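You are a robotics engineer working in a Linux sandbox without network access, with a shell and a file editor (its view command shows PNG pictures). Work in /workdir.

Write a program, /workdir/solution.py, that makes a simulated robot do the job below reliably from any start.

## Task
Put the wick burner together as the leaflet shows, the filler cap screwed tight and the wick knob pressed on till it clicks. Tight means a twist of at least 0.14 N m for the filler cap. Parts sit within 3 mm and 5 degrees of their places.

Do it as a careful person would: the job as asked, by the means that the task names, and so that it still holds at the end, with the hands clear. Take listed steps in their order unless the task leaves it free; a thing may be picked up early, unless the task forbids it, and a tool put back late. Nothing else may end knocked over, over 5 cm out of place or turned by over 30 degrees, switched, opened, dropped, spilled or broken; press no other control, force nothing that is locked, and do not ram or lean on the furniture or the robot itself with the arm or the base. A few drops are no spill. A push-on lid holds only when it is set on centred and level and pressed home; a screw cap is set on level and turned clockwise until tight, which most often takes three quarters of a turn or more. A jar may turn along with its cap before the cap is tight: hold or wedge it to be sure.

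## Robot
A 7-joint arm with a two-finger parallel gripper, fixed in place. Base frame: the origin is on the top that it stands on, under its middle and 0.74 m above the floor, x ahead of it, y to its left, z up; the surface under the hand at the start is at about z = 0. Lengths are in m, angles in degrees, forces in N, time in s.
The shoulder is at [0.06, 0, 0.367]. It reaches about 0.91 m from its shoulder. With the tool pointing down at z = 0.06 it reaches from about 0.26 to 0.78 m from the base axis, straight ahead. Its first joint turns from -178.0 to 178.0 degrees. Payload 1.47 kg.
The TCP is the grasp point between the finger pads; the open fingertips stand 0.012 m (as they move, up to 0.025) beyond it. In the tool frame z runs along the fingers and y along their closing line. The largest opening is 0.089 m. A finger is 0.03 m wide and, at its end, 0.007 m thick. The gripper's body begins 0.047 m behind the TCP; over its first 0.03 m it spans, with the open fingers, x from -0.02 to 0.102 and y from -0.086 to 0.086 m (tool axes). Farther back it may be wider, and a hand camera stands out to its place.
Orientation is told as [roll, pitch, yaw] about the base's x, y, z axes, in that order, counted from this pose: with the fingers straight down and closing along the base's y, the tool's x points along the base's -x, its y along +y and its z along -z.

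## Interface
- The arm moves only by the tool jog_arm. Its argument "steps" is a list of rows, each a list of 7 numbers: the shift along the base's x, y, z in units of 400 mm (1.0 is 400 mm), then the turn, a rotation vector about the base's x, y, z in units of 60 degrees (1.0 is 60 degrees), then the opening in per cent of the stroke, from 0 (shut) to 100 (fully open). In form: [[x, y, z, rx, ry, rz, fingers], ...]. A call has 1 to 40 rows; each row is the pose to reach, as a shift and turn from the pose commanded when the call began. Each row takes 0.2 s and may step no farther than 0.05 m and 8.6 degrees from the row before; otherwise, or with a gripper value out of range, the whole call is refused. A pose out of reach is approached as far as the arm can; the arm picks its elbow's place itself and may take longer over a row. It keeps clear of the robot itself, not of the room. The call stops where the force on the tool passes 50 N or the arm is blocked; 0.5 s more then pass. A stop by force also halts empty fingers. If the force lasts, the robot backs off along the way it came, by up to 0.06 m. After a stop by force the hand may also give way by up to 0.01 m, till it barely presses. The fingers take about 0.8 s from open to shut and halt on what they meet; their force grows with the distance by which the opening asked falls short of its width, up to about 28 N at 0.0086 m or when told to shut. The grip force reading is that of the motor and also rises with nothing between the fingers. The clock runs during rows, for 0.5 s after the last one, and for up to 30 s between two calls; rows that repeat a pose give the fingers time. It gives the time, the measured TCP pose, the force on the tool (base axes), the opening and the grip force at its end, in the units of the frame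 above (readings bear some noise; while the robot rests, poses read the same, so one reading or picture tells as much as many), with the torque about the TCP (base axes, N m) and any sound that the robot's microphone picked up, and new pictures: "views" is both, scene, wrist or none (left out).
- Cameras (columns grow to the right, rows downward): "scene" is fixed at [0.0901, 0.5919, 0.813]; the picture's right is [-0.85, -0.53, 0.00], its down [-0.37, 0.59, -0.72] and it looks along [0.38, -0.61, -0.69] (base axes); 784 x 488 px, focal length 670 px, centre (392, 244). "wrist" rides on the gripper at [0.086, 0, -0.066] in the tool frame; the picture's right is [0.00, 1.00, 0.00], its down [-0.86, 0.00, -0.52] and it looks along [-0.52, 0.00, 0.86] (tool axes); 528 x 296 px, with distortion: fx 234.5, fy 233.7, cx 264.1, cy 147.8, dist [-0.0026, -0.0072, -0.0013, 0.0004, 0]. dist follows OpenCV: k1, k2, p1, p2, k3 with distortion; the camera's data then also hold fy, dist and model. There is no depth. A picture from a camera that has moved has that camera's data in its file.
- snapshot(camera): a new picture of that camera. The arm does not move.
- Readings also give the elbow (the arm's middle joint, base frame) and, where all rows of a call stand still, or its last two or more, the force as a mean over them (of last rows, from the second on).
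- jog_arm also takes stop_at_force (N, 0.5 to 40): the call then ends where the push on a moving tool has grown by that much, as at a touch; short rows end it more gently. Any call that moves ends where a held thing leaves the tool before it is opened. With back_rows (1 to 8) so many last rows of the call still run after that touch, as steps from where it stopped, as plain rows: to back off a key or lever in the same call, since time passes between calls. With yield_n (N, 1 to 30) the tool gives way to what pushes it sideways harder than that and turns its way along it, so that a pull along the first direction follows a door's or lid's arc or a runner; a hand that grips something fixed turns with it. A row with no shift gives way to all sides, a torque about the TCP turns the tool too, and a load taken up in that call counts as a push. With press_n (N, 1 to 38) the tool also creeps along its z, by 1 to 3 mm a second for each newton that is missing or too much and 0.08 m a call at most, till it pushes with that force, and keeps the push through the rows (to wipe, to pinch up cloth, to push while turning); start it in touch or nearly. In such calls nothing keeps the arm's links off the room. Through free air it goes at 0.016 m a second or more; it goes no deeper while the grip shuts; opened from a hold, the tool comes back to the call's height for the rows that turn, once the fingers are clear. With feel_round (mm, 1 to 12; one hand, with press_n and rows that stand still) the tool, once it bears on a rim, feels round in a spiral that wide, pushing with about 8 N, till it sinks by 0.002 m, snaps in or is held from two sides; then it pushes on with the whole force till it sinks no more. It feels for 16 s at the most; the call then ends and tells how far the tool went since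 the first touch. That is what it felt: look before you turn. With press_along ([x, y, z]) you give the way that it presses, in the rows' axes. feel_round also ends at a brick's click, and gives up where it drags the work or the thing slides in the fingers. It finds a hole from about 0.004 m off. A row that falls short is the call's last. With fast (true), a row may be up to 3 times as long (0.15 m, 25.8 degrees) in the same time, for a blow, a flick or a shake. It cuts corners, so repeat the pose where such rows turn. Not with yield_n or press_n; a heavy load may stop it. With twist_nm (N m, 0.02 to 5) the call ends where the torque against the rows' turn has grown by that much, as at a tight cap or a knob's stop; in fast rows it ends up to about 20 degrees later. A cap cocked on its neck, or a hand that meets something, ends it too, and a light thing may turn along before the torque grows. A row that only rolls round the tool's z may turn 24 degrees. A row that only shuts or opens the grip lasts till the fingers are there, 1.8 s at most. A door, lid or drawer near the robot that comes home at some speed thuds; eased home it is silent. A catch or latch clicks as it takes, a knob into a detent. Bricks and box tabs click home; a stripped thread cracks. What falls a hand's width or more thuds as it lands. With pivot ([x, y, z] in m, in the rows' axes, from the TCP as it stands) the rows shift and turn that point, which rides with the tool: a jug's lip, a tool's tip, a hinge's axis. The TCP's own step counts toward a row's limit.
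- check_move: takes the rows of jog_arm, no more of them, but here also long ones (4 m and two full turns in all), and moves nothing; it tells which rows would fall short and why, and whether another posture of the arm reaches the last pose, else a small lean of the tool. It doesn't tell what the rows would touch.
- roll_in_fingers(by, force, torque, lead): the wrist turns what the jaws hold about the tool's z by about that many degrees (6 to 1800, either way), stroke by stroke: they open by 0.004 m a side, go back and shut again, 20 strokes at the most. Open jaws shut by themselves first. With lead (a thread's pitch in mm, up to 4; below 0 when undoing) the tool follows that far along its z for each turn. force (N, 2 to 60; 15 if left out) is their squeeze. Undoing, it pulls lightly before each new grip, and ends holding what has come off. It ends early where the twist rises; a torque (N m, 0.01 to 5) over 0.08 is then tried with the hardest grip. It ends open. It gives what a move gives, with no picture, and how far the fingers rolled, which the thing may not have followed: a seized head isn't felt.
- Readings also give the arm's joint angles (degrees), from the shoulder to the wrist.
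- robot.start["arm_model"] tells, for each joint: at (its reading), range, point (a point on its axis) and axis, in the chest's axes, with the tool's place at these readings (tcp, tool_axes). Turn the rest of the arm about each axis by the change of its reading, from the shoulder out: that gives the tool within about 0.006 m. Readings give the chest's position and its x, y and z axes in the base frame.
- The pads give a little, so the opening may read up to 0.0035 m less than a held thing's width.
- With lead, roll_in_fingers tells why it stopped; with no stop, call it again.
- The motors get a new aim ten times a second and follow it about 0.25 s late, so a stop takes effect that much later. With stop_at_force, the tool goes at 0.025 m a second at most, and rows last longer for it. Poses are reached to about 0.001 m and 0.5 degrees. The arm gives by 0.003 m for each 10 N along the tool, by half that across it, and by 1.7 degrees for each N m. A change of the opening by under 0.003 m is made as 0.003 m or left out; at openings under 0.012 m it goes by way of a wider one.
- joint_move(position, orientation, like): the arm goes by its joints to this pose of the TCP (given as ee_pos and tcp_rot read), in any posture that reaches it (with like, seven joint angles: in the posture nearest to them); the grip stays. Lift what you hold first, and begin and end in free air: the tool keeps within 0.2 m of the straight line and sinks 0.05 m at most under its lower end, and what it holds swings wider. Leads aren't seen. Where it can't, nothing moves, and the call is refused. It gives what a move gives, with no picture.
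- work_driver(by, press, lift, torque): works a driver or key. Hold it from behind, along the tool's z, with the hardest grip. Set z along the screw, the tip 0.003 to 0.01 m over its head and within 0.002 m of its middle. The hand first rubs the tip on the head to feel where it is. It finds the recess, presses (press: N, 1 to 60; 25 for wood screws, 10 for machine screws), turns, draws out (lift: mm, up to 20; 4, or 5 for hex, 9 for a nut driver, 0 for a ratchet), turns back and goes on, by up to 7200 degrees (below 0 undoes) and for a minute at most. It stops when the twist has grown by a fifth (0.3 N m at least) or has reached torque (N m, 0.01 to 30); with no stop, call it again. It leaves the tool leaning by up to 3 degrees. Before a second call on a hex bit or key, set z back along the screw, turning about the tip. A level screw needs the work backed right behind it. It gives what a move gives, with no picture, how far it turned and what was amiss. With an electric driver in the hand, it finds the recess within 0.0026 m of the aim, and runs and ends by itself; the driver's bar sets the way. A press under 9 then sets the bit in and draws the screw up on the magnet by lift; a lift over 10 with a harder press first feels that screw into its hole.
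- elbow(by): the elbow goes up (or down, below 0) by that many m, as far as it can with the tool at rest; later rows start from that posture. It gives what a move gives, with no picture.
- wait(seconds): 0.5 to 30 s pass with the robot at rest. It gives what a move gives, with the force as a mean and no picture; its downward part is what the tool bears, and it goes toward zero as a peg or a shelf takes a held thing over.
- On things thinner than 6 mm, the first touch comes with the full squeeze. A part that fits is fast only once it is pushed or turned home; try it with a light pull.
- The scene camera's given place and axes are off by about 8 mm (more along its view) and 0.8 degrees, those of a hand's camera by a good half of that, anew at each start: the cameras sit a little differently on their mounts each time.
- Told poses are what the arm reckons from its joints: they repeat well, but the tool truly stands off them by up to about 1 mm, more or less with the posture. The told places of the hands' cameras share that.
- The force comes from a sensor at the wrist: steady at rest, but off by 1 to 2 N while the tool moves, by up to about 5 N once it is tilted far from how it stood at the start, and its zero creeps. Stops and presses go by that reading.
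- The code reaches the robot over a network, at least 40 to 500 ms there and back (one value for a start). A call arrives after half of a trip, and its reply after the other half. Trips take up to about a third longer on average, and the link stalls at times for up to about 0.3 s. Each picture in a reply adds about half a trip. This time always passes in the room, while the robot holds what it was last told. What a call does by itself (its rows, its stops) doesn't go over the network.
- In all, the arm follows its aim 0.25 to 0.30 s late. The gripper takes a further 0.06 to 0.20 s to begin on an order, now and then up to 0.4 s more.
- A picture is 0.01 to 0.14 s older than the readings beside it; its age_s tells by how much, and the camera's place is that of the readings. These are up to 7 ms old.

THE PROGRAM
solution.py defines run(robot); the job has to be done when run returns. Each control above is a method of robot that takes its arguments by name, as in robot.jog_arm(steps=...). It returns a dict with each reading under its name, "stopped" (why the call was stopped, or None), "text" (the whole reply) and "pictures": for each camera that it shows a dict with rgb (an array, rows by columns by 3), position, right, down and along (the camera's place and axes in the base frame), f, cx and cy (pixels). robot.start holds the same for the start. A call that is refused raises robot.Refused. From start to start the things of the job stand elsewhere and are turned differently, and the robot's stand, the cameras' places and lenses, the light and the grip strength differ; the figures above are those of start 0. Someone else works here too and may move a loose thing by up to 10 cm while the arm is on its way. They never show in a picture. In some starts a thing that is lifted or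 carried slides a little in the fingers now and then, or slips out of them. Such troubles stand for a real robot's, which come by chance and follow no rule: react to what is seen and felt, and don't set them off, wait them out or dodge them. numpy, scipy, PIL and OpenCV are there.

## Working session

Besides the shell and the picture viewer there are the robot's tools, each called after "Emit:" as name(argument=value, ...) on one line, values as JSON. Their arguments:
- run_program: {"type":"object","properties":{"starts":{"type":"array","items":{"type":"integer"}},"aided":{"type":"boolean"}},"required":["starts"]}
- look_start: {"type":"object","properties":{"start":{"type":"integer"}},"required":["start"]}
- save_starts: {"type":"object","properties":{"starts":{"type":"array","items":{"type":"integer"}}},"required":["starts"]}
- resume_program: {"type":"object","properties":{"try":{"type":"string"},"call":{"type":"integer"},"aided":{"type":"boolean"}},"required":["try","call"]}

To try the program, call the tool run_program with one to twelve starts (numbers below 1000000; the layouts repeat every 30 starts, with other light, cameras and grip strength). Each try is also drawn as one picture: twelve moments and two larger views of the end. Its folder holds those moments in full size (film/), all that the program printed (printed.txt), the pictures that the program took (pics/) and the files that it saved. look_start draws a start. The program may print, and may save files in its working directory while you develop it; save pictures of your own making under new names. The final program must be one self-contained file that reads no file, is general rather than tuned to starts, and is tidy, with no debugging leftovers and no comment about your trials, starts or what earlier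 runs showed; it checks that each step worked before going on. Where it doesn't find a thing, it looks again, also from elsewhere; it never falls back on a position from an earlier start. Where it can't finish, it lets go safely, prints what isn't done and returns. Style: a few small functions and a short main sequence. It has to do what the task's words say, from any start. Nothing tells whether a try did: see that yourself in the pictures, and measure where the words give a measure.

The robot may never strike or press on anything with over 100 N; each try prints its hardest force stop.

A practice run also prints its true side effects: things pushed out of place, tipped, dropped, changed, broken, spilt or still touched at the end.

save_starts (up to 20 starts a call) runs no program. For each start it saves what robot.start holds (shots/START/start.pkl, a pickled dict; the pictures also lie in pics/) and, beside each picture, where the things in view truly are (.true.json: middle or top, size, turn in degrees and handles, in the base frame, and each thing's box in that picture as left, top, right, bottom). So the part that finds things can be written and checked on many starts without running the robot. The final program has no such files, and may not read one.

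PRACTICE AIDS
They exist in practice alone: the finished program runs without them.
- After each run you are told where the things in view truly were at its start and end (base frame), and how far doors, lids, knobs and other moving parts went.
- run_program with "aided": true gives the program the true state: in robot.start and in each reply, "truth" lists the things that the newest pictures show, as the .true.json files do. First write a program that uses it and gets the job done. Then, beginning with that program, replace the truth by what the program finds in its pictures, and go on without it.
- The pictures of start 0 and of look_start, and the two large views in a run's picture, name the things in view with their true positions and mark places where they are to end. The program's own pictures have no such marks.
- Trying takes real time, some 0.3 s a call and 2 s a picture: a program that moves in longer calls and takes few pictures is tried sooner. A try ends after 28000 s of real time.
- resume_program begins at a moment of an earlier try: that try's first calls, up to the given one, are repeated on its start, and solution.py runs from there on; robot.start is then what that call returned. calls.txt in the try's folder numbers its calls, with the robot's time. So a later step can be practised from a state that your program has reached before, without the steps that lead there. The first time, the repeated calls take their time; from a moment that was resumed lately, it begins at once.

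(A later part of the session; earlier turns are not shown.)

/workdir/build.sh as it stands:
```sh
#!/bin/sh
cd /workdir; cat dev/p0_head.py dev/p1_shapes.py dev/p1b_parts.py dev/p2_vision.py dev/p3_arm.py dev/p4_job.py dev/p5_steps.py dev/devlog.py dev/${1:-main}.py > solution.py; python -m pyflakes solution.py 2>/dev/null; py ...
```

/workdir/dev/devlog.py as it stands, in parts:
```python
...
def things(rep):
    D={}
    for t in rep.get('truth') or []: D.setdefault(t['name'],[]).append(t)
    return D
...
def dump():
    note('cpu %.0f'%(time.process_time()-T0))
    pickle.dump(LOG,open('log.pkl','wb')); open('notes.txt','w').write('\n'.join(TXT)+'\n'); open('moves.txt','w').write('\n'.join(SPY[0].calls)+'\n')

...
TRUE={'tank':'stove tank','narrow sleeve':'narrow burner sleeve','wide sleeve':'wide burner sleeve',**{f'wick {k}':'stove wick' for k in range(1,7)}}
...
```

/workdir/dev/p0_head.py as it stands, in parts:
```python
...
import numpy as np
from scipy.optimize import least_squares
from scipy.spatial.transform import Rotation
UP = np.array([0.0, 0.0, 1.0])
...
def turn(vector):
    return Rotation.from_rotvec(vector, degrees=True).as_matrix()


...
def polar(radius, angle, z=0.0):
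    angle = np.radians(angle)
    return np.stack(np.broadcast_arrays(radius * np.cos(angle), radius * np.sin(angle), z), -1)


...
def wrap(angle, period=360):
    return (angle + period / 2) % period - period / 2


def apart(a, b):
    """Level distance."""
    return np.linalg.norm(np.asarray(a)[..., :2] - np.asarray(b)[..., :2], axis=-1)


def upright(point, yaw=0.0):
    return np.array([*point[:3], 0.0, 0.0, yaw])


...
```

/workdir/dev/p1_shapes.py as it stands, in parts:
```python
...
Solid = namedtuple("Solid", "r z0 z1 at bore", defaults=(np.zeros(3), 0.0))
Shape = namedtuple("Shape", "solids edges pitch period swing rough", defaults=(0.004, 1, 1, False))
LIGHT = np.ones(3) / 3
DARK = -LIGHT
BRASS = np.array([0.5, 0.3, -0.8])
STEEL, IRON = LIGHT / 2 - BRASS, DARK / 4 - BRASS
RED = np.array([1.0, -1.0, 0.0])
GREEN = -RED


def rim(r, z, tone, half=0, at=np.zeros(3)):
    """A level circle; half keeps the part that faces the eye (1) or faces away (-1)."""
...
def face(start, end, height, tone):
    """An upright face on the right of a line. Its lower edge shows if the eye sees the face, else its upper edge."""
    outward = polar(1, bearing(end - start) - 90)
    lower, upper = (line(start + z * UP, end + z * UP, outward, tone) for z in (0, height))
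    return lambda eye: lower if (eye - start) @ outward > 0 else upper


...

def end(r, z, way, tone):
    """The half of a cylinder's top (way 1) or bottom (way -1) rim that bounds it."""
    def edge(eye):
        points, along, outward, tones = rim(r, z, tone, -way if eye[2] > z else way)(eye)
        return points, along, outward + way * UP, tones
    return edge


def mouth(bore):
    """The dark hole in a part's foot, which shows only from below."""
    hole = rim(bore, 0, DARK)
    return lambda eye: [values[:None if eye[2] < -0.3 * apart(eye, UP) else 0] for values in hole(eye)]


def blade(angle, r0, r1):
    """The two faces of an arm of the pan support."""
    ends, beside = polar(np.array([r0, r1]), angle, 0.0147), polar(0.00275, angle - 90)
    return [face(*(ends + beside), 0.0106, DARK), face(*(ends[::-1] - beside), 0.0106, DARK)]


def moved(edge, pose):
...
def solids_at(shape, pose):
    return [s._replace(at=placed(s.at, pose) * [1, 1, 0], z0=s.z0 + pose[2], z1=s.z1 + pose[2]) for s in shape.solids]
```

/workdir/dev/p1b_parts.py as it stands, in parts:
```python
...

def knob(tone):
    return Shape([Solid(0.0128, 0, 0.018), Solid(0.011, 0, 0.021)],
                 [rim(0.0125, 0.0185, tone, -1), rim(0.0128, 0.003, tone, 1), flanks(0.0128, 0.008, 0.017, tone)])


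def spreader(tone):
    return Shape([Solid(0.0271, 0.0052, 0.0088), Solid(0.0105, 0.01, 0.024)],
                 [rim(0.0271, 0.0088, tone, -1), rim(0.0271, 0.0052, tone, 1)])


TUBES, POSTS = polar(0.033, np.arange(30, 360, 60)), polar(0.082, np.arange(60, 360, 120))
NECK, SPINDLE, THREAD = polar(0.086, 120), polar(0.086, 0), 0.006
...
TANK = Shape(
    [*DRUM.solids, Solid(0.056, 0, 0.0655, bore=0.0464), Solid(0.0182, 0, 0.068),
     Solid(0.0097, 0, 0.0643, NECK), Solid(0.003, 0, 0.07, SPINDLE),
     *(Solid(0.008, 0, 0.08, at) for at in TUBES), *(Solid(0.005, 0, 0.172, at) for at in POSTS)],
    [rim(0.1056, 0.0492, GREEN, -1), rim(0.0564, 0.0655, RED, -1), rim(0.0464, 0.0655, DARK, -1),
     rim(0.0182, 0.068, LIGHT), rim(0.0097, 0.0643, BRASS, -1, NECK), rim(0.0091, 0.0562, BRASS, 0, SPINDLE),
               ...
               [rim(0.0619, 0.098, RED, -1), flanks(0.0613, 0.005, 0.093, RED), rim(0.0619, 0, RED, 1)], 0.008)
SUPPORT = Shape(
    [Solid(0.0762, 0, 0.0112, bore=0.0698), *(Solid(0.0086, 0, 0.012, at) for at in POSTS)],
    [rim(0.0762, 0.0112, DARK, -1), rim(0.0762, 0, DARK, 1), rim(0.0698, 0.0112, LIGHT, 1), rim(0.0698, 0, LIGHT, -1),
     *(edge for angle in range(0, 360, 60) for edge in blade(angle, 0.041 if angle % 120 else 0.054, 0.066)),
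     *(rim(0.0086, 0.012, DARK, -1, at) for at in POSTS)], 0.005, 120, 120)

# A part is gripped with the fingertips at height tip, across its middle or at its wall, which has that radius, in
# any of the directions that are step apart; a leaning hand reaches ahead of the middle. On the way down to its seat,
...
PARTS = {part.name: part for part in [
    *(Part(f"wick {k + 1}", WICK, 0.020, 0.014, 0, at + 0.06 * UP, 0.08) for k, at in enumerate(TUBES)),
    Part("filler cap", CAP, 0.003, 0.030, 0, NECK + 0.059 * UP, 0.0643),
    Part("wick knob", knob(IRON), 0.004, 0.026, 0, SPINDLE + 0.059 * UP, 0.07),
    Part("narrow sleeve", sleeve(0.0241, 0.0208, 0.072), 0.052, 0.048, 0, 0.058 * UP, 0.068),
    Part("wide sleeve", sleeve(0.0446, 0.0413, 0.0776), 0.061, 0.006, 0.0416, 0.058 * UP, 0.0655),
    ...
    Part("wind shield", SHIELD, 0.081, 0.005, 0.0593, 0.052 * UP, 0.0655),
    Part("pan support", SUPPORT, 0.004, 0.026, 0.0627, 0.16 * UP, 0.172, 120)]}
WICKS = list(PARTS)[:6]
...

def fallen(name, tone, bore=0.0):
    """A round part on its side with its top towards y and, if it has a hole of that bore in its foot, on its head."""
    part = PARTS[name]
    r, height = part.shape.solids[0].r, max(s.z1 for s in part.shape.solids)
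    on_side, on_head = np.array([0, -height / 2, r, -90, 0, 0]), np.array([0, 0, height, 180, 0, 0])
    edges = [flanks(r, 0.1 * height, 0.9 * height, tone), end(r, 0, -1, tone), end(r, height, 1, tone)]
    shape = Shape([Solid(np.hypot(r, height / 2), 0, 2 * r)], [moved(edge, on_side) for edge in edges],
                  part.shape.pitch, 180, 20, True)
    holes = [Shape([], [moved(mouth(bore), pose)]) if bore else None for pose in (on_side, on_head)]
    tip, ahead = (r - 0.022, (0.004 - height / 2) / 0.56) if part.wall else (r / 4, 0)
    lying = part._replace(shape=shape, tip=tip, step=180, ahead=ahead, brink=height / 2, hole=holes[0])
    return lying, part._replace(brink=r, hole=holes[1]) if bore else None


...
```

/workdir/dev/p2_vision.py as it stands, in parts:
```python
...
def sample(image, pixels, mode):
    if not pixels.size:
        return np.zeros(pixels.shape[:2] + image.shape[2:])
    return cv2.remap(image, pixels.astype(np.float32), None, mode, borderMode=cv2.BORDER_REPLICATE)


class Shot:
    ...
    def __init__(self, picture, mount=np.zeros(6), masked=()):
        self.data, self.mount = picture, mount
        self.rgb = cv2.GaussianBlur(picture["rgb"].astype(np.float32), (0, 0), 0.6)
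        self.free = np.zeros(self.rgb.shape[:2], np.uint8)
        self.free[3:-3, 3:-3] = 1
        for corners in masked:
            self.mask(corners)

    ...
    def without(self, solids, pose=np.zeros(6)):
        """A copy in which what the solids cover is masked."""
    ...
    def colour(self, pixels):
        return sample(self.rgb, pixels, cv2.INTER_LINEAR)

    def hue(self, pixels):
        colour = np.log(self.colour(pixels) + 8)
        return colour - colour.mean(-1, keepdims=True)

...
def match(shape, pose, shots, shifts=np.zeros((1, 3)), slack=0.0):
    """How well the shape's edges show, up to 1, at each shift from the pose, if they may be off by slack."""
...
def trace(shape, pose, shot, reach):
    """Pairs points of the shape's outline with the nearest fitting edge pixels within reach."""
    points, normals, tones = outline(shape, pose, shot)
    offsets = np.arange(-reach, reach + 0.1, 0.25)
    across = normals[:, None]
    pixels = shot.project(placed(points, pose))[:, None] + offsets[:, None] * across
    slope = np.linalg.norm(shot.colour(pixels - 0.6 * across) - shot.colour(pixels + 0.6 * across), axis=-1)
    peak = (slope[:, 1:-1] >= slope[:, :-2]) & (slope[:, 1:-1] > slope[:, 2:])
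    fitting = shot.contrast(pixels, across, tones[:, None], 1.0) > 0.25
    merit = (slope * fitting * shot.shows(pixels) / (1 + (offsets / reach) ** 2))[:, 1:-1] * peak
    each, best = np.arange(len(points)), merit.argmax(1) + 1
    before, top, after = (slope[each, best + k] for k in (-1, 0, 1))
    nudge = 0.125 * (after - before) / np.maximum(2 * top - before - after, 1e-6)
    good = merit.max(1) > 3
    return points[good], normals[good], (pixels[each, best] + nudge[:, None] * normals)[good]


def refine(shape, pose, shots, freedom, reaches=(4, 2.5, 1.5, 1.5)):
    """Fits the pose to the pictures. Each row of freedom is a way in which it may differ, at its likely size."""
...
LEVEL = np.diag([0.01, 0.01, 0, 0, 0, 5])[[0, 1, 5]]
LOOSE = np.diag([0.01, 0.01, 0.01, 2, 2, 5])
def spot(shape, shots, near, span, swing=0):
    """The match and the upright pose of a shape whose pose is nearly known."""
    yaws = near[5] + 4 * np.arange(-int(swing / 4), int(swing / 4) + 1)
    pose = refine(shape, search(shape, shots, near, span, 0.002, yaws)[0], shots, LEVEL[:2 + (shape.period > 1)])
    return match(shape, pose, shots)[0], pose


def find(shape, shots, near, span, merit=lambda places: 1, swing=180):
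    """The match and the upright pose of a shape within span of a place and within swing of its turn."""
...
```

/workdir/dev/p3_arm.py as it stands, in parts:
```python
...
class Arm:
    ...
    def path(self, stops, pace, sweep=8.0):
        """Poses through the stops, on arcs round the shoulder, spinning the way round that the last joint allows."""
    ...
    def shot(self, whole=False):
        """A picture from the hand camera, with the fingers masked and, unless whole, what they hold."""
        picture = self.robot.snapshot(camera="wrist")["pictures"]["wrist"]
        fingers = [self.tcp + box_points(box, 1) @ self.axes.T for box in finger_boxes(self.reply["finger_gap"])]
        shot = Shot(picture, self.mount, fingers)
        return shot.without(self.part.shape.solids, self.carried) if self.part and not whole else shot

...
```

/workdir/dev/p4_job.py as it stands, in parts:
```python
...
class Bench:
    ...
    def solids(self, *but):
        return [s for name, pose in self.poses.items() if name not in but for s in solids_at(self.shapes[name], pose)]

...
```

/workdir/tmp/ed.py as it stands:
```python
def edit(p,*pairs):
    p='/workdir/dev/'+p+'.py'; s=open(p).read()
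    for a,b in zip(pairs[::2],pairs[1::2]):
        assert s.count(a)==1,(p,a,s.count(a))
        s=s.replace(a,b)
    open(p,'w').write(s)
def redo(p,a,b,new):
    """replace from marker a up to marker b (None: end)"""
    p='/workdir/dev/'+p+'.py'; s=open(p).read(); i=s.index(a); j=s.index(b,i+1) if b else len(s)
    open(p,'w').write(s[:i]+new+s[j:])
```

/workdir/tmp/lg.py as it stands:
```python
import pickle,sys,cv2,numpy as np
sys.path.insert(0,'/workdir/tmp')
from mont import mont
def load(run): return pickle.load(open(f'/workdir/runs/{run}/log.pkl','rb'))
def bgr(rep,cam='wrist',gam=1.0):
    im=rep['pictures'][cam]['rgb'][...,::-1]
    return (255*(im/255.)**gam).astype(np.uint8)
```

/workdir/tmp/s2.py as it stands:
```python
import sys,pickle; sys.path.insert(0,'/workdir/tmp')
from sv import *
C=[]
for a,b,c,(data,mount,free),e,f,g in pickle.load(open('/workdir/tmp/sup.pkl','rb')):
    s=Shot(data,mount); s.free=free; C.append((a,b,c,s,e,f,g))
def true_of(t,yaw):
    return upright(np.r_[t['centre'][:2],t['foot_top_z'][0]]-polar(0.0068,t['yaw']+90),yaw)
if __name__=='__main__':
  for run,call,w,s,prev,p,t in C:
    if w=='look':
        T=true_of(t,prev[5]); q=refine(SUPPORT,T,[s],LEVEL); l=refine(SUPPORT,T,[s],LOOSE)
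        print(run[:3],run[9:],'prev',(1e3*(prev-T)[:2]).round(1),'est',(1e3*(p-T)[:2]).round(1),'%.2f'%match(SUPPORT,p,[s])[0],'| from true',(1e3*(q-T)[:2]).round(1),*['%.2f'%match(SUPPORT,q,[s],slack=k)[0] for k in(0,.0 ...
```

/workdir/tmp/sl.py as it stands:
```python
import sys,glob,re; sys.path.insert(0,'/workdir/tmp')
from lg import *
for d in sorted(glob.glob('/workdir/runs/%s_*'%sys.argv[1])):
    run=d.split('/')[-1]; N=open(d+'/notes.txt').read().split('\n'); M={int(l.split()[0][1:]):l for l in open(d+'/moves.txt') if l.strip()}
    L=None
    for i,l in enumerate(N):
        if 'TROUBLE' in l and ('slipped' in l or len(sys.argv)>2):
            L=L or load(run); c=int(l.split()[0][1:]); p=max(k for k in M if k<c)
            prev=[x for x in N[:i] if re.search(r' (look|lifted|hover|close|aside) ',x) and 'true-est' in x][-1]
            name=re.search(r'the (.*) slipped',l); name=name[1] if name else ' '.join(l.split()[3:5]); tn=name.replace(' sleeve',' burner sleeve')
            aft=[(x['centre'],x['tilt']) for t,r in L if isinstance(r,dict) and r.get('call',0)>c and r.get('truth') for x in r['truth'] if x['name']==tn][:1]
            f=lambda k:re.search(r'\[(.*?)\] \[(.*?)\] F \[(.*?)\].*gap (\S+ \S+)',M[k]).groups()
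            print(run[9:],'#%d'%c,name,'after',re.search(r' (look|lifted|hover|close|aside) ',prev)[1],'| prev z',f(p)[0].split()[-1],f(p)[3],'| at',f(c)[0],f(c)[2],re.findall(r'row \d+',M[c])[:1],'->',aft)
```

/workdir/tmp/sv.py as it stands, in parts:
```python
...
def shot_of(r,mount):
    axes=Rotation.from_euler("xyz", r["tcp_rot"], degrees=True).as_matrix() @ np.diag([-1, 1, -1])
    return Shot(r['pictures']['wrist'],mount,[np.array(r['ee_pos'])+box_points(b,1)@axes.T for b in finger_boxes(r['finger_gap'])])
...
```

View /workdir/tmp/a.png

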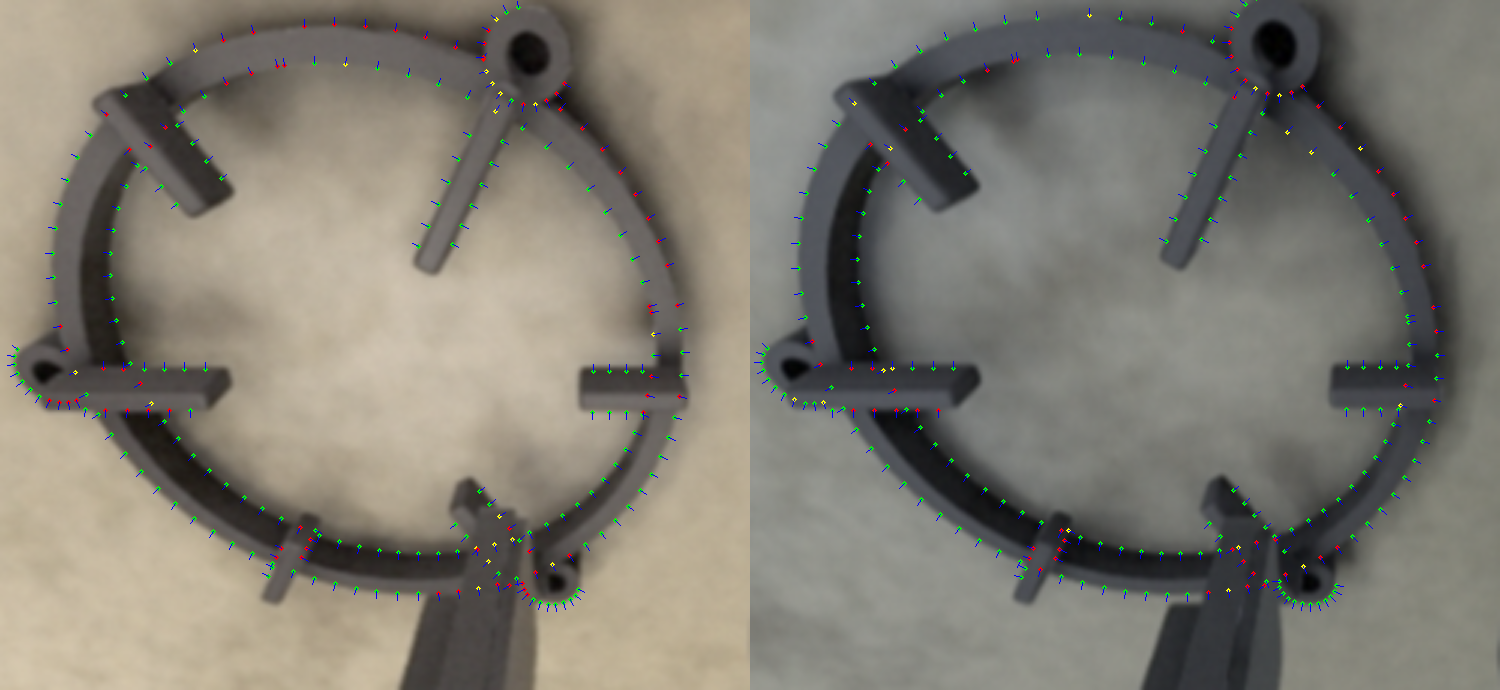

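```bash
cd /workdir && cat > tmp/s4.py <<'E'
import sys; sys.path.insert(0,'/workdir/tmp')
from s2 import *
def support(tone):
    def bl(angle, r0, r1):
        ends, beside = polar(np.array([r0, r1]), angle, 0.0147), polar(0.00275, angle - 90)
        return [face(*(ends + beside), 0.0106, tone), face(*(ends[::-1] - beside), 0.0106, tone)]
    return Shape(SUPPORT.solids,
    [rim(0.0762, 0.0112, tone, -1), rim(0.0762, 0, tone, 1), rim(0.0698, 0.0112, -tone, 1), rim(0.0698, 0, -tone, -1),
     *(edge for angle in range(0, 360, 60) for edge in bl(angle, 0.041 if angle % 120 else 0.054, 0.066)),
     *(rim(0.0086, 0.012, tone, -1, at) for at in POSTS)], 0.005, 120, 120)
TN=dict(DARK=DARK,IRON=IRON,I2=DARK/2-BRASS,I3=DARK/4-2*BRASS,I4=DARK/2-2*BRASS,NB=-2*BRASS)
if __name__=='__main__':
 for n,tone in TN.items():
    S=support(tone); E=[]; H=[]
    for run,call,w,s,prev,p,t in C:
        T=true_of(t,prev[5])
        if w=='look':
            sc,q=spot(S,[s],prev,.008); ref=refine(SUPPORT,T,[s],LEVEL); E.append((sc,1e3*apart(q,ref),1e3*apart(q,T),abs(q[5]-ref[5])))
        else:
            q=refine(S,p,[s],LOOSE,(12, 8, 6, 4, 2.5, 1.5, 1.5)); H.append((match(S,q,[s])[0],1e3*apart(q,T),1e3*abs(q[2]-T[2])))
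    E=np.array(E);H=np.array(H)
    print(n,'look score min %.2f med %.2f'%(E[:,0].min(),np.median(E[:,0])),'err>2.5:',(E[:,1]>2.5).sum(),'max',E[:,1:].max(0).round(1),'| hand score min %.2f med %.2f'%(H[:,0].min(),np.median(H[:,0])),'xy>2.5:',(H[:,1]>2.5).sum(),'z>2:',(H[:,2]>2).sum(),len(E),len(H))
E
python tmp/s4.py
```

```text
DARK look score min 0.33 med 0.44 err>2.5: 17 max [6.6 6.9 0.7] | hand score min 0.16 med 0.32 xy>2.5: 1 z>2: 3 29 29
IRON look score min 0.37 med 0.41 err>2.5: 0 max [0.1 2.5 1.5] | hand score min 0.15 med 0.35 xy>2.5: 0 z>2: 3 29 29
I2 look score min 0.37 med 0.46 err>2.5: 1 max [6.  5.8 0.7] | hand score min 0.18 med 0.37 xy>2.5: 1 z>2: 3 29 29
I3 look score min 0.46 med 0.51 err>2.5: 0 max [0.3 2.5 1.4] | hand score min 0.17 med 0.40 xy>2.5: 0 z>2: 2 29 29
I4 look score min 0.42 med 0.52 err>2.5: 0 max [0.2 2.5 0.6] | hand score min 0.21 med 0.42 xy>2.5: 1 z>2: 2 29 29
NB look score min 0.30 med 0.41 err>2.5: 0 max [0.5 2.4 2.5] | hand score min 0.16 med 0.21 xy>2.5: 0 z>2: 3 29 29
```

```bash
cd /workdir && for f in runs/030_*/notes.txt; do echo "$(echo $f | sed 's/.*start//; s/\/.*//') $(awk '/chose/{l=$0} / look /{match(l,/lean -?[0-9]+/); ln=substr(l,RSTART+5,RLENGTH-5); if($3!="wick"||$4=="knob") printf "%s(%s) ", substr($4,1,3) substr($3,1,1), ln} /slipped/{printf "SLIP "}' $f)"; done; for r in 030; do python tmp/sl.py $r | cut -c1-170; done
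```

```text
120 capf(16) know(-22) know(-8) slen(0) slew(0) sprf(0) shiw(-8) supp(0) 
121 capf(0) know(24) know(8) slen(0) slew(0) sprf(0) sprf(8) shiw(0) supp(0) 
122 capf(24) capf(0) capf(0) shiw(0) know(-22) know(0) SLIP know(35) know(0) SLIP know(0) 
123 capf(0) know(-22) know(0) slen(0) slew(0) sprf(0) shiw(0) supp(0) 
124 capf(8) know(-22) know(-22) know(-22) know(0) slen(0) slew(0) sprf(8) shiw(0) supp(0) 
125 capf(16) know(30) know(-34) know(-22) know(0) slen(0) slew(0) sprf(0) shiw(0) supp(0) 
126 capf(35) capf(0) shiw(0) know(-22) know(0) slen(0) slew(0) sprf(8) SLIP sprf(0) SLIP sprf(0) shiw(0) supp(0) 
127 capf(24) capf(8) shiw(0) know(-22) know(0) slen(0) slew(0) sprf(0) shiw(0) supp(0) 
128 capf(24) capf(0) know(-28) know(0) know(-15) know(-15) slen(0) slew(0) sprf(0) shiw(0) supp(0) 
129 capf(0) know(-28) know(0) slen(0) slen(0) SLIP slen(-28) shiw(-8) 
130 capf(35) capf(8) know(-28) SLIP slew(0) 
131 capf(24) capf(0) know(-15) slen(0) slew(0) sprf(0) shiw(0) supp(30) supp(0) 
122 #463 wick knob has after lifted | prev z 0.3229 0.0259 27.9 | at 0.501, -0.1709, 0.3287 0.2, 1.5, -1.4 ['row 5'] -> []
122 #634 wick knob has after close | prev z 0.116 0.0 21.3 | at 0.4919, 0.0184, 0.0997 0.0, 1.4, -1.2 [] -> []
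126 #713 flame spreader has after lifted | prev z 0.1216 0.0196 27.5 | at 0.3571, -0.5328, 0.3423 0.9, -0.5, 0.6 ['row 12'] -> []
126 #730 flame spreader has after lifted | prev z 0.1197 0.02 27.7 | at 0.4687, -0.4988, 0.2261 1.1, -0.6, -0.1 ['row 4'] -> []
129 #480 narrow sleeve has after look | prev z 0.1046 0.048 27.1 | at 0.682, -0.3587, 0.1553 -0.3, 0.0, 0.3 ['row 3'] -> []
130 #405 wick knob has after lifted | prev z 0.3331 0.0256 27.9 | at 0.5983, -0.2157, 0.1336 0.3, -0.1, 0.6 ['row 9'] -> []
```

```bash
cd /workdir && cat > tmp/x.py <<'E'
exec(open('tmp/ed.py').read())
edit('p0_head','from scipy.optimize import least_squares','from scipy.linalg import null_space\nfrom scipy.optimize import least_squares')
redo('p1_shapes','def end(r, z','def mouth','''def contour(profile, tone):
    """The outline of a convex turned part whose corners have these radii and heights."""
    corners = np.vstack([polar(r, np.arange(0, 360, 10), z) for r, z in profile])
    middle, shares = corners.mean(0), np.arange(40) / 40

    def edge(eye):
        flat = (corners - eye) @ null_space([middle - eye]) / ((corners - eye) @ (middle - eye))[:, None]
        ring = cv2.convexHull(np.float32(flat), returnPoints=False).ravel()
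        way = apart(flat[ring], flat[np.roll(ring, 1)]).cumsum()
        points, ahead = (np.transpose([np.interp(shares + step, way / way[-1], x, period=1) for x in corners[ring].T])
                         for step in (0, 0.005))
        return points, ahead - points, points - middle, np.tile(tone, (len(points), 1))
    return edge


''')
edit('p1_shapes','''def blade(angle, r0, r1):''','''def blade(angle, r0, r1, tone):''',
'''0.0106, DARK), face(*(ends[::-1] - beside), 0.0106, DARK)]''','''0.0106, tone), face(*(ends[::-1] - beside), 0.0106, tone)]''',
'''LIGHT = np.ones(3) / 3
DARK = -LIGHT
BRASS = np.array([0.5, 0.3, -0.8])
STEEL, IRON = LIGHT / 2 - BRASS, DARK / 4 - BRASS
RED = np.array([1.0, -1.0, 0.0])
GREEN = -RED
''','''# A tone weighs a picture's red, green, blue and grain.
LIGHT, BRASS, RED, MESH = np.array([[1 / 3, 1 / 3, 1 / 3, 0], [0.5, 0.3, -0.8, 0], [1, -1, 0, 0], [0, 0, 0, 0.4]])
DARK, GREEN = -LIGHT, -RED
STEEL, IRON = LIGHT / 2 - BRASS, DARK / 4 - BRASS
''')
redo('p1b_parts','def knob(tone)','def spreader','''def knob(tone):
    return Shape([Solid(0.0128, 0, 0.021)], [contour(KNOB, tone)], rough=True)


''')
edit('p1b_parts','''TUBES, POSTS =''','''def support(tone):
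    blades = [edge for angle in range(0, 360, 60) for edge in blade(angle, 0.041 if angle % 120 else 0.054, 0.066, tone)]
    return Shape([Solid(0.0762, 0, 0.0112, bore=0.0698), *(Solid(0.0086, 0, 0.012, at) for at in POSTS)],
                 [rim(0.0762, 0.0112, tone, -1), rim(0.0762, 0, tone, 1), rim(0.0698, 0.0112, -tone, 1),
                  rim(0.0698, 0, -tone, -1), *blades, *(rim(0.0086, 0.012, tone, -1, at) for at in POSTS)],
                 0.005, 120, 120)


KNOB = [(0.006, 0), (0.0116, 0.0037), (0.0127, 0.0178), (0.0098, 0.021)]
TUBES, POSTS =''','"pan support", SUPPORT,','"pan support", support(2 * IRON),',
'0.052, 0.048, 0, 0.058 * UP, 0.068)','0.052, 0.048, 0, 0.058 * UP, 0.08)')
redo('p1b_parts','SUPPORT = Shape(','# A part is gripped','\n')
edit('p2_vision','''        self.rgb = cv2.GaussianBlur(picture["rgb"].astype(np.float32), (0, 0), 0.6)
        self.free = np.zeros(self.rgb.shape[:2], np.uint8)
''','''        rgb = cv2.GaussianBlur(picture["rgb"].astype(np.float32), (0, 0), 0.6)
        grey = np.log(rgb.mean(-1) + 8)
        self.layers = np.dstack([rgb, 600 * cv2.blur(np.abs(grey - cv2.medianBlur(grey, 5)), (3, 3))])
        self.free = np.zeros(grey.shape, np.uint8)
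''','''        return sample(self.rgb, pixels, cv2.INTER_LINEAR)
''','''        return sample(self.layers, pixels, cv2.INTER_LINEAR)
''','''        colour = np.log(self.colour(pixels) + 8)
''','''        colour = np.log(self.colour(pixels)[..., :3] + 8)
''','''    slope = np.linalg.norm(shot.colour(pixels - 0.6 * across) - shot.colour(pixels + 0.6 * across), axis=-1)
''','''    slope = np.linalg.norm((shot.colour(pixels - 0.6 * across) - shot.colour(pixels + 0.6 * across))[..., :3], axis=-1)
''')
redo('p1b_parts','def fallen(',None,'''def fallen(name, tone, bore=0.0, profile=None, tilt=90):
    """A round part on its side with its top towards y and, if it has a hole of that bore in its foot, on its head."""
    part = PARTS[name]
    r, height = part.shape.solids[0].r, part.shape.solids[0].z1
    on_side = np.r_[r * UP - turn([-tilt, 0, 0]) @ UP * height / 2, -tilt, 0, 0]
    on_head = np.array([0, 0, height, 180, 0, 0])
    edge = contour(profile or [(r, 0), (r, height)], tone)
    shape = Shape([Solid(np.hypot(r, height / 2), 0, 2 * r)], [moved(edge, on_side)], part.shape.pitch, 180, 20, True)
    holes = [Shape([], [moved(mouth(bore), pose)]) if bore else None for pose in (on_side, on_head)]
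    tip, ahead = (r - 0.022, (0.004 - height / 2) / 0.56) if part.wall else (r / 4, 0)
    lying = part._replace(shape=shape, tip=tip, step=180, ahead=ahead, brink=height / 2, hole=holes[0])
    return lying, part._replace(brink=r, hole=holes[1]) if bore else None


FALLEN = {name: fallen(name, *look) for name, *look in [
    ("filler cap", BRASS, 0.0105), ("wick knob", IRON, 0.0035, KNOB, 78), ("narrow sleeve", DARK), ("wide sleeve", DARK),
    ("wind shield", RED)]}


''')
edit('p5_steps','refine(SUPPORT,','refine(arm.part.shape,')
E
python tmp/x.py && ./build.sh && cat > tmp/ex0.py <<'E'
# collect examine episodes
import sys,glob,pickle; sys.path.insert(0,'/workdir/tmp')
from sv import *
E=[]
for d in sorted(glob.glob('/workdir/runs/02[789]_*')+glob.glob('/workdir/runs/03*_*')):
    run=d.split('/')[-1]
    try: L=load(run)
    except Exception: continue
    m=[r for t,r in L if t=='mount'][0]; P=[(t,r) for t,r in L if isinstance(r,dict) and 'call' in r]
    for i,(t,r) in enumerate(P):
        for n,w,p,_ in r.get('est',[]):
            if w.startswith('examined'):
                j=i
                while not any(e[1].startswith('above') for e in P[j][1].get('est',[])): j-=1
                R=[r for _,r in P[j:i+1]]; tn=TRUE.get(n,n); T=[things(r)[tn][0] for r in R if tn in things(r)]
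                K={}
                for _,q in P[:i+1]: K.update(things(q))
                near=[e[2] for e in R[0]['est'] if e[1].startswith('above')][0]
                tank=[e[2] for _,q in P for e in q.get('est',[]) if e[1]=='calibrated'][0]
                E.append((run,r['call'],n,R,m,T[-1] if T else None,near,K,tank))
pickle.dump(E,open('/workdir/tmp/ex.pkl','wb')); print(len(E))
E
python tmp/ex0.py; cat > tmp/ex1.py <<'E'
import sys,glob,pickle; sys.path.insert(0,'/workdir/tmp')
from sv import *
E=pickle.load(open('/workdir/tmp/ex.pkl','rb'))
def shots_for(e):
    run,call,n,R,m,T,near,K,tank=e; sol=solids_at(TANK,tank)
    for o in PARTS:
        tn=TRUE.get(o,o)
        if o!=n and o not in WICKS and tn in K and K[tn][0]['foot_top_z'][0]<.01 and K[tn][0]['tilt']<10: sol+=solids_at(PARTS[o].shape,upright([*K[tn][0]['centre'][:2],0]))
    sol=[s._replace(r=s.r+.002,bore=0) for s in sol if apart(s.at,near)<.3]
    return [shot_of(r,m).without(sol) for r in R]
if __name__=='__main__':
  for e in E:
    run,call,n,R,m,T,near,K,tank=e
    if n!=sys.argv[1]: continue
    S=shots_for(e); st,(ly,inv)=PARTS[n],FALLEN[n]; L=ly.shape._replace(period=360)
    a,pa=find(st.shape,S[1:] or S,near,.016); b,pb=find(L,S[1:] or S,near,.016)
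    one=lambda sh,p:[spot(sh,[s],p,.002)[0] for s in S]
    oa,ob,oc=one(st.shape,pa),one(L,pb),one(L,upright(pb,pb[5]+180))
    print(run[:3],run[9:],call,'tilt',T and T['tilt'],len(S)-1,'| joint %.2f %.2f'%(a,b),'| each %.2f %.2f %.2f'%(np.mean(oa[1:]),np.mean(ob[1:]),np.mean(oc[1:])),'top %.2f %.2f'%(oa[0],ob[0]),'| yaw %.0f'%wrap(pb[5]),'hole',*['%.2f'%match(h,p,S[1:],slack=.0005)[0] for h,p in((ly.hole,pb),(ly.hole,upright(pb,pb[5]+180)),(inv.hole,pa))])
E
python tmp/ex1.py "wick knob" & python tmp/ex1.py "filler cap" > tmp/o2; wait; cat tmp/o2
```

```text
79
027 15 143 tilt 0 3 | joint 0.51 0.48 | each 0.54 0.47 0.46 top 0.64 0.64 | yaw -49 hole 0.00 0.00 -0.01
028 17 342 tilt 0 4 | joint 0.52 0.45 | each 0.52 0.44 0.44 top 0.64 0.63 | yaw 17 hole 0.00 0.09 -0.00
028 17 1107 tilt 78 2 | joint 0.08 0.13 | each 0.14 0.16 0.13 top 0.00 0.00 | yaw 150 hole 0.00 0.00 0.00
028 20 360 tilt None 3 | joint 0.48 0.52 | each 0.49 0.51 0.46 top 0.52 0.55 | yaw -161 hole 0.69 -0.02 0.01
029 0 308 tilt 0 5 | joint 0.50 0.41 | each 0.50 0.43 0.42 top 0.61 0.61 | yaw 59 hole 0.21 0.00 0.01
029 15 523 tilt 0 3 | joint 0.52 0.43 | each 0.53 0.45 0.43 top 0.64 0.60 | yaw -7 hole -0.04 0.00 -0.01
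030 122 493 tilt 78 1 | joint 0.69 0.70 | each 0.69 0.69 0.69 top 0.69 0.70 | yaw 98 hole 0.00 0.50 -0.16
030 122 661 tilt 78 5 | joint 0.46 0.57 | each 0.47 0.55 0.43 top 0.68 0.70 | yaw -73 hole 0.39 -0.04 0.15
030 130 435 tilt 79 5 | joint 0.26 0.36 | each 0.22 0.26 0.23 top 0.46 0.52 | yaw -62 hole 0.00 0.04 -0.10
030 130 482 tilt 79 4 | joint 0.28 0.35 | each 0.28 0.30 0.25 top 0.41 0.44 | yaw 46 hole 0.44 0.00 -0.25
030 130 511 tilt 79 5 | joint 0.30 0.43 | each 0.28 0.36 0.30 top 0.51 0.56 | yaw -60 hole 0.40 0.03 -0.20
030 130 534 tilt 79 4 | joint 0.28 0.38 | each 0.28 0.33 0.30 top 0.31 0.36 | yaw -64 hole 0.00 0.09 -0.07
030 130 571 tilt 79 5 | joint 0.26 0.36 | each 0.22 0.27 0.26 top 0.49 0.52 | yaw -64 hole 0.00 -0.03 -0.22
030 130 609 tilt 79 4 | joint 0.27 0.42 | each 0.27 0.34 0.29 top 0.42 0.49 | yaw -61 hole 0.43 0.01 -0.22
030 130 630 tilt 79 4 | joint 0.27 0.44 | each 0.27 0.36 0.29 top 0.52 0.56 | yaw -61 hole 0.42 0.06 -0.23
027 1 125 tilt 90 3 | joint 0.47 0.76 | each 0.53 0.74 0.75 top 0.78 0.80 | yaw 65 hole 0.61 0.00 -0.31
027 1 173 tilt 90 3 | joint 0.47 0.77 | each 0.58 0.78 0.78 top 0.72 0.81 | yaw 0 hole 0.47 0.30 -0.18
027 1 218 tilt 90 3 | joint 0.45 0.77 | each 0.53 0.75 0.75 top 0.77 0.79 | yaw 58 hole 0.53 0.00 -0.28
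028 17 948 tilt 0 2 | joint 0.11 0.15 | each 0.11 0.16 0.16 top 0.10 0.36 | yaw -159 hole -0.27 0.00 -0.07
028 20 251 tilt None 1 | joint 0.06 0.10 | each 0.05 0.11 0.11 top 0.13 0.28 | yaw -169 hole 0.35 0.00 -0.10
028 20 295 tilt None 2 | joint 0.08 0.10 | each 0.10 0.15 0.16 top 0.19 0.24 | yaw 119 hole 0.00 -0.02 0.07
029 0 132 tilt 0 5 | joint 0.75 0.31 | each 0.75 0.42 0.42 top 0.76 0.55 | yaw 54 hole -0.20 -0.05 0.04
029 15 134 tilt 90 5 | joint 0.41 0.65 | each 0.42 0.55 0.55 top 0.67 0.77 | yaw -98 hole 0.14 0.59 -0.06
029 15 188 tilt 90 5 | joint 0.28 0.70 | each 0.34 0.74 0.74 top 0.67 0.79 | yaw 10 hole 0.20 0.10 0.10
029 15 236 tilt None 5 | joint 0.61 0.42 | each 0.66 0.59 0.60 top 0.76 0.76 | yaw -11 hole -0.07 -0.02 0.66
029 15 275 tilt None 5 | joint 0.65 0.39 | each 0.65 0.55 0.52 top 0.73 0.74 | yaw 81 hole 0.08 -0.14 0.78
029 15 331 tilt 90 5 | joint 0.35 0.72 | each 0.36 0.61 0.61 top 0.74 0.80 | yaw -109 hole 0.50 0.08 -0.08
029 15 376 tilt 90 4 | joint 0.33 0.67 | each 0.34 0.55 0.55 top 0.70 0.77 | yaw 16 hole 0.17 0.00 -0.32
029 15 417 tilt 90 4 | joint 0.40 0.71 | each 0.41 0.72 0.72 top 0.73 0.79 | yaw 67 hole 0.02 0.36 0.04
029 31 120 tilt 90 1 | joint 0.60 0.70 | each 0.62 0.70 0.70 top 0.71 0.79 | yaw -94 hole 0.36 0.00 0.03
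029 31 176 tilt 0 5 | joint 0.72 0.24 | each 0.74 0.34 0.35 top 0.79 0.62 | yaw 123 hole 0.04 -0.11 0.08
029 33 81 tilt 0 1 | joint 0.72 0.61 | each 0.72 0.61 0.61 top 0.75 0.67 | yaw -107 hole -0.07 0.00 -0.60
029 33 140 tilt 90 3 | joint 0.34 0.74 | each 0.47 0.76 0.72 top 0.69 0.58 | yaw 162 hole 0.15 0.00 -0.12
```

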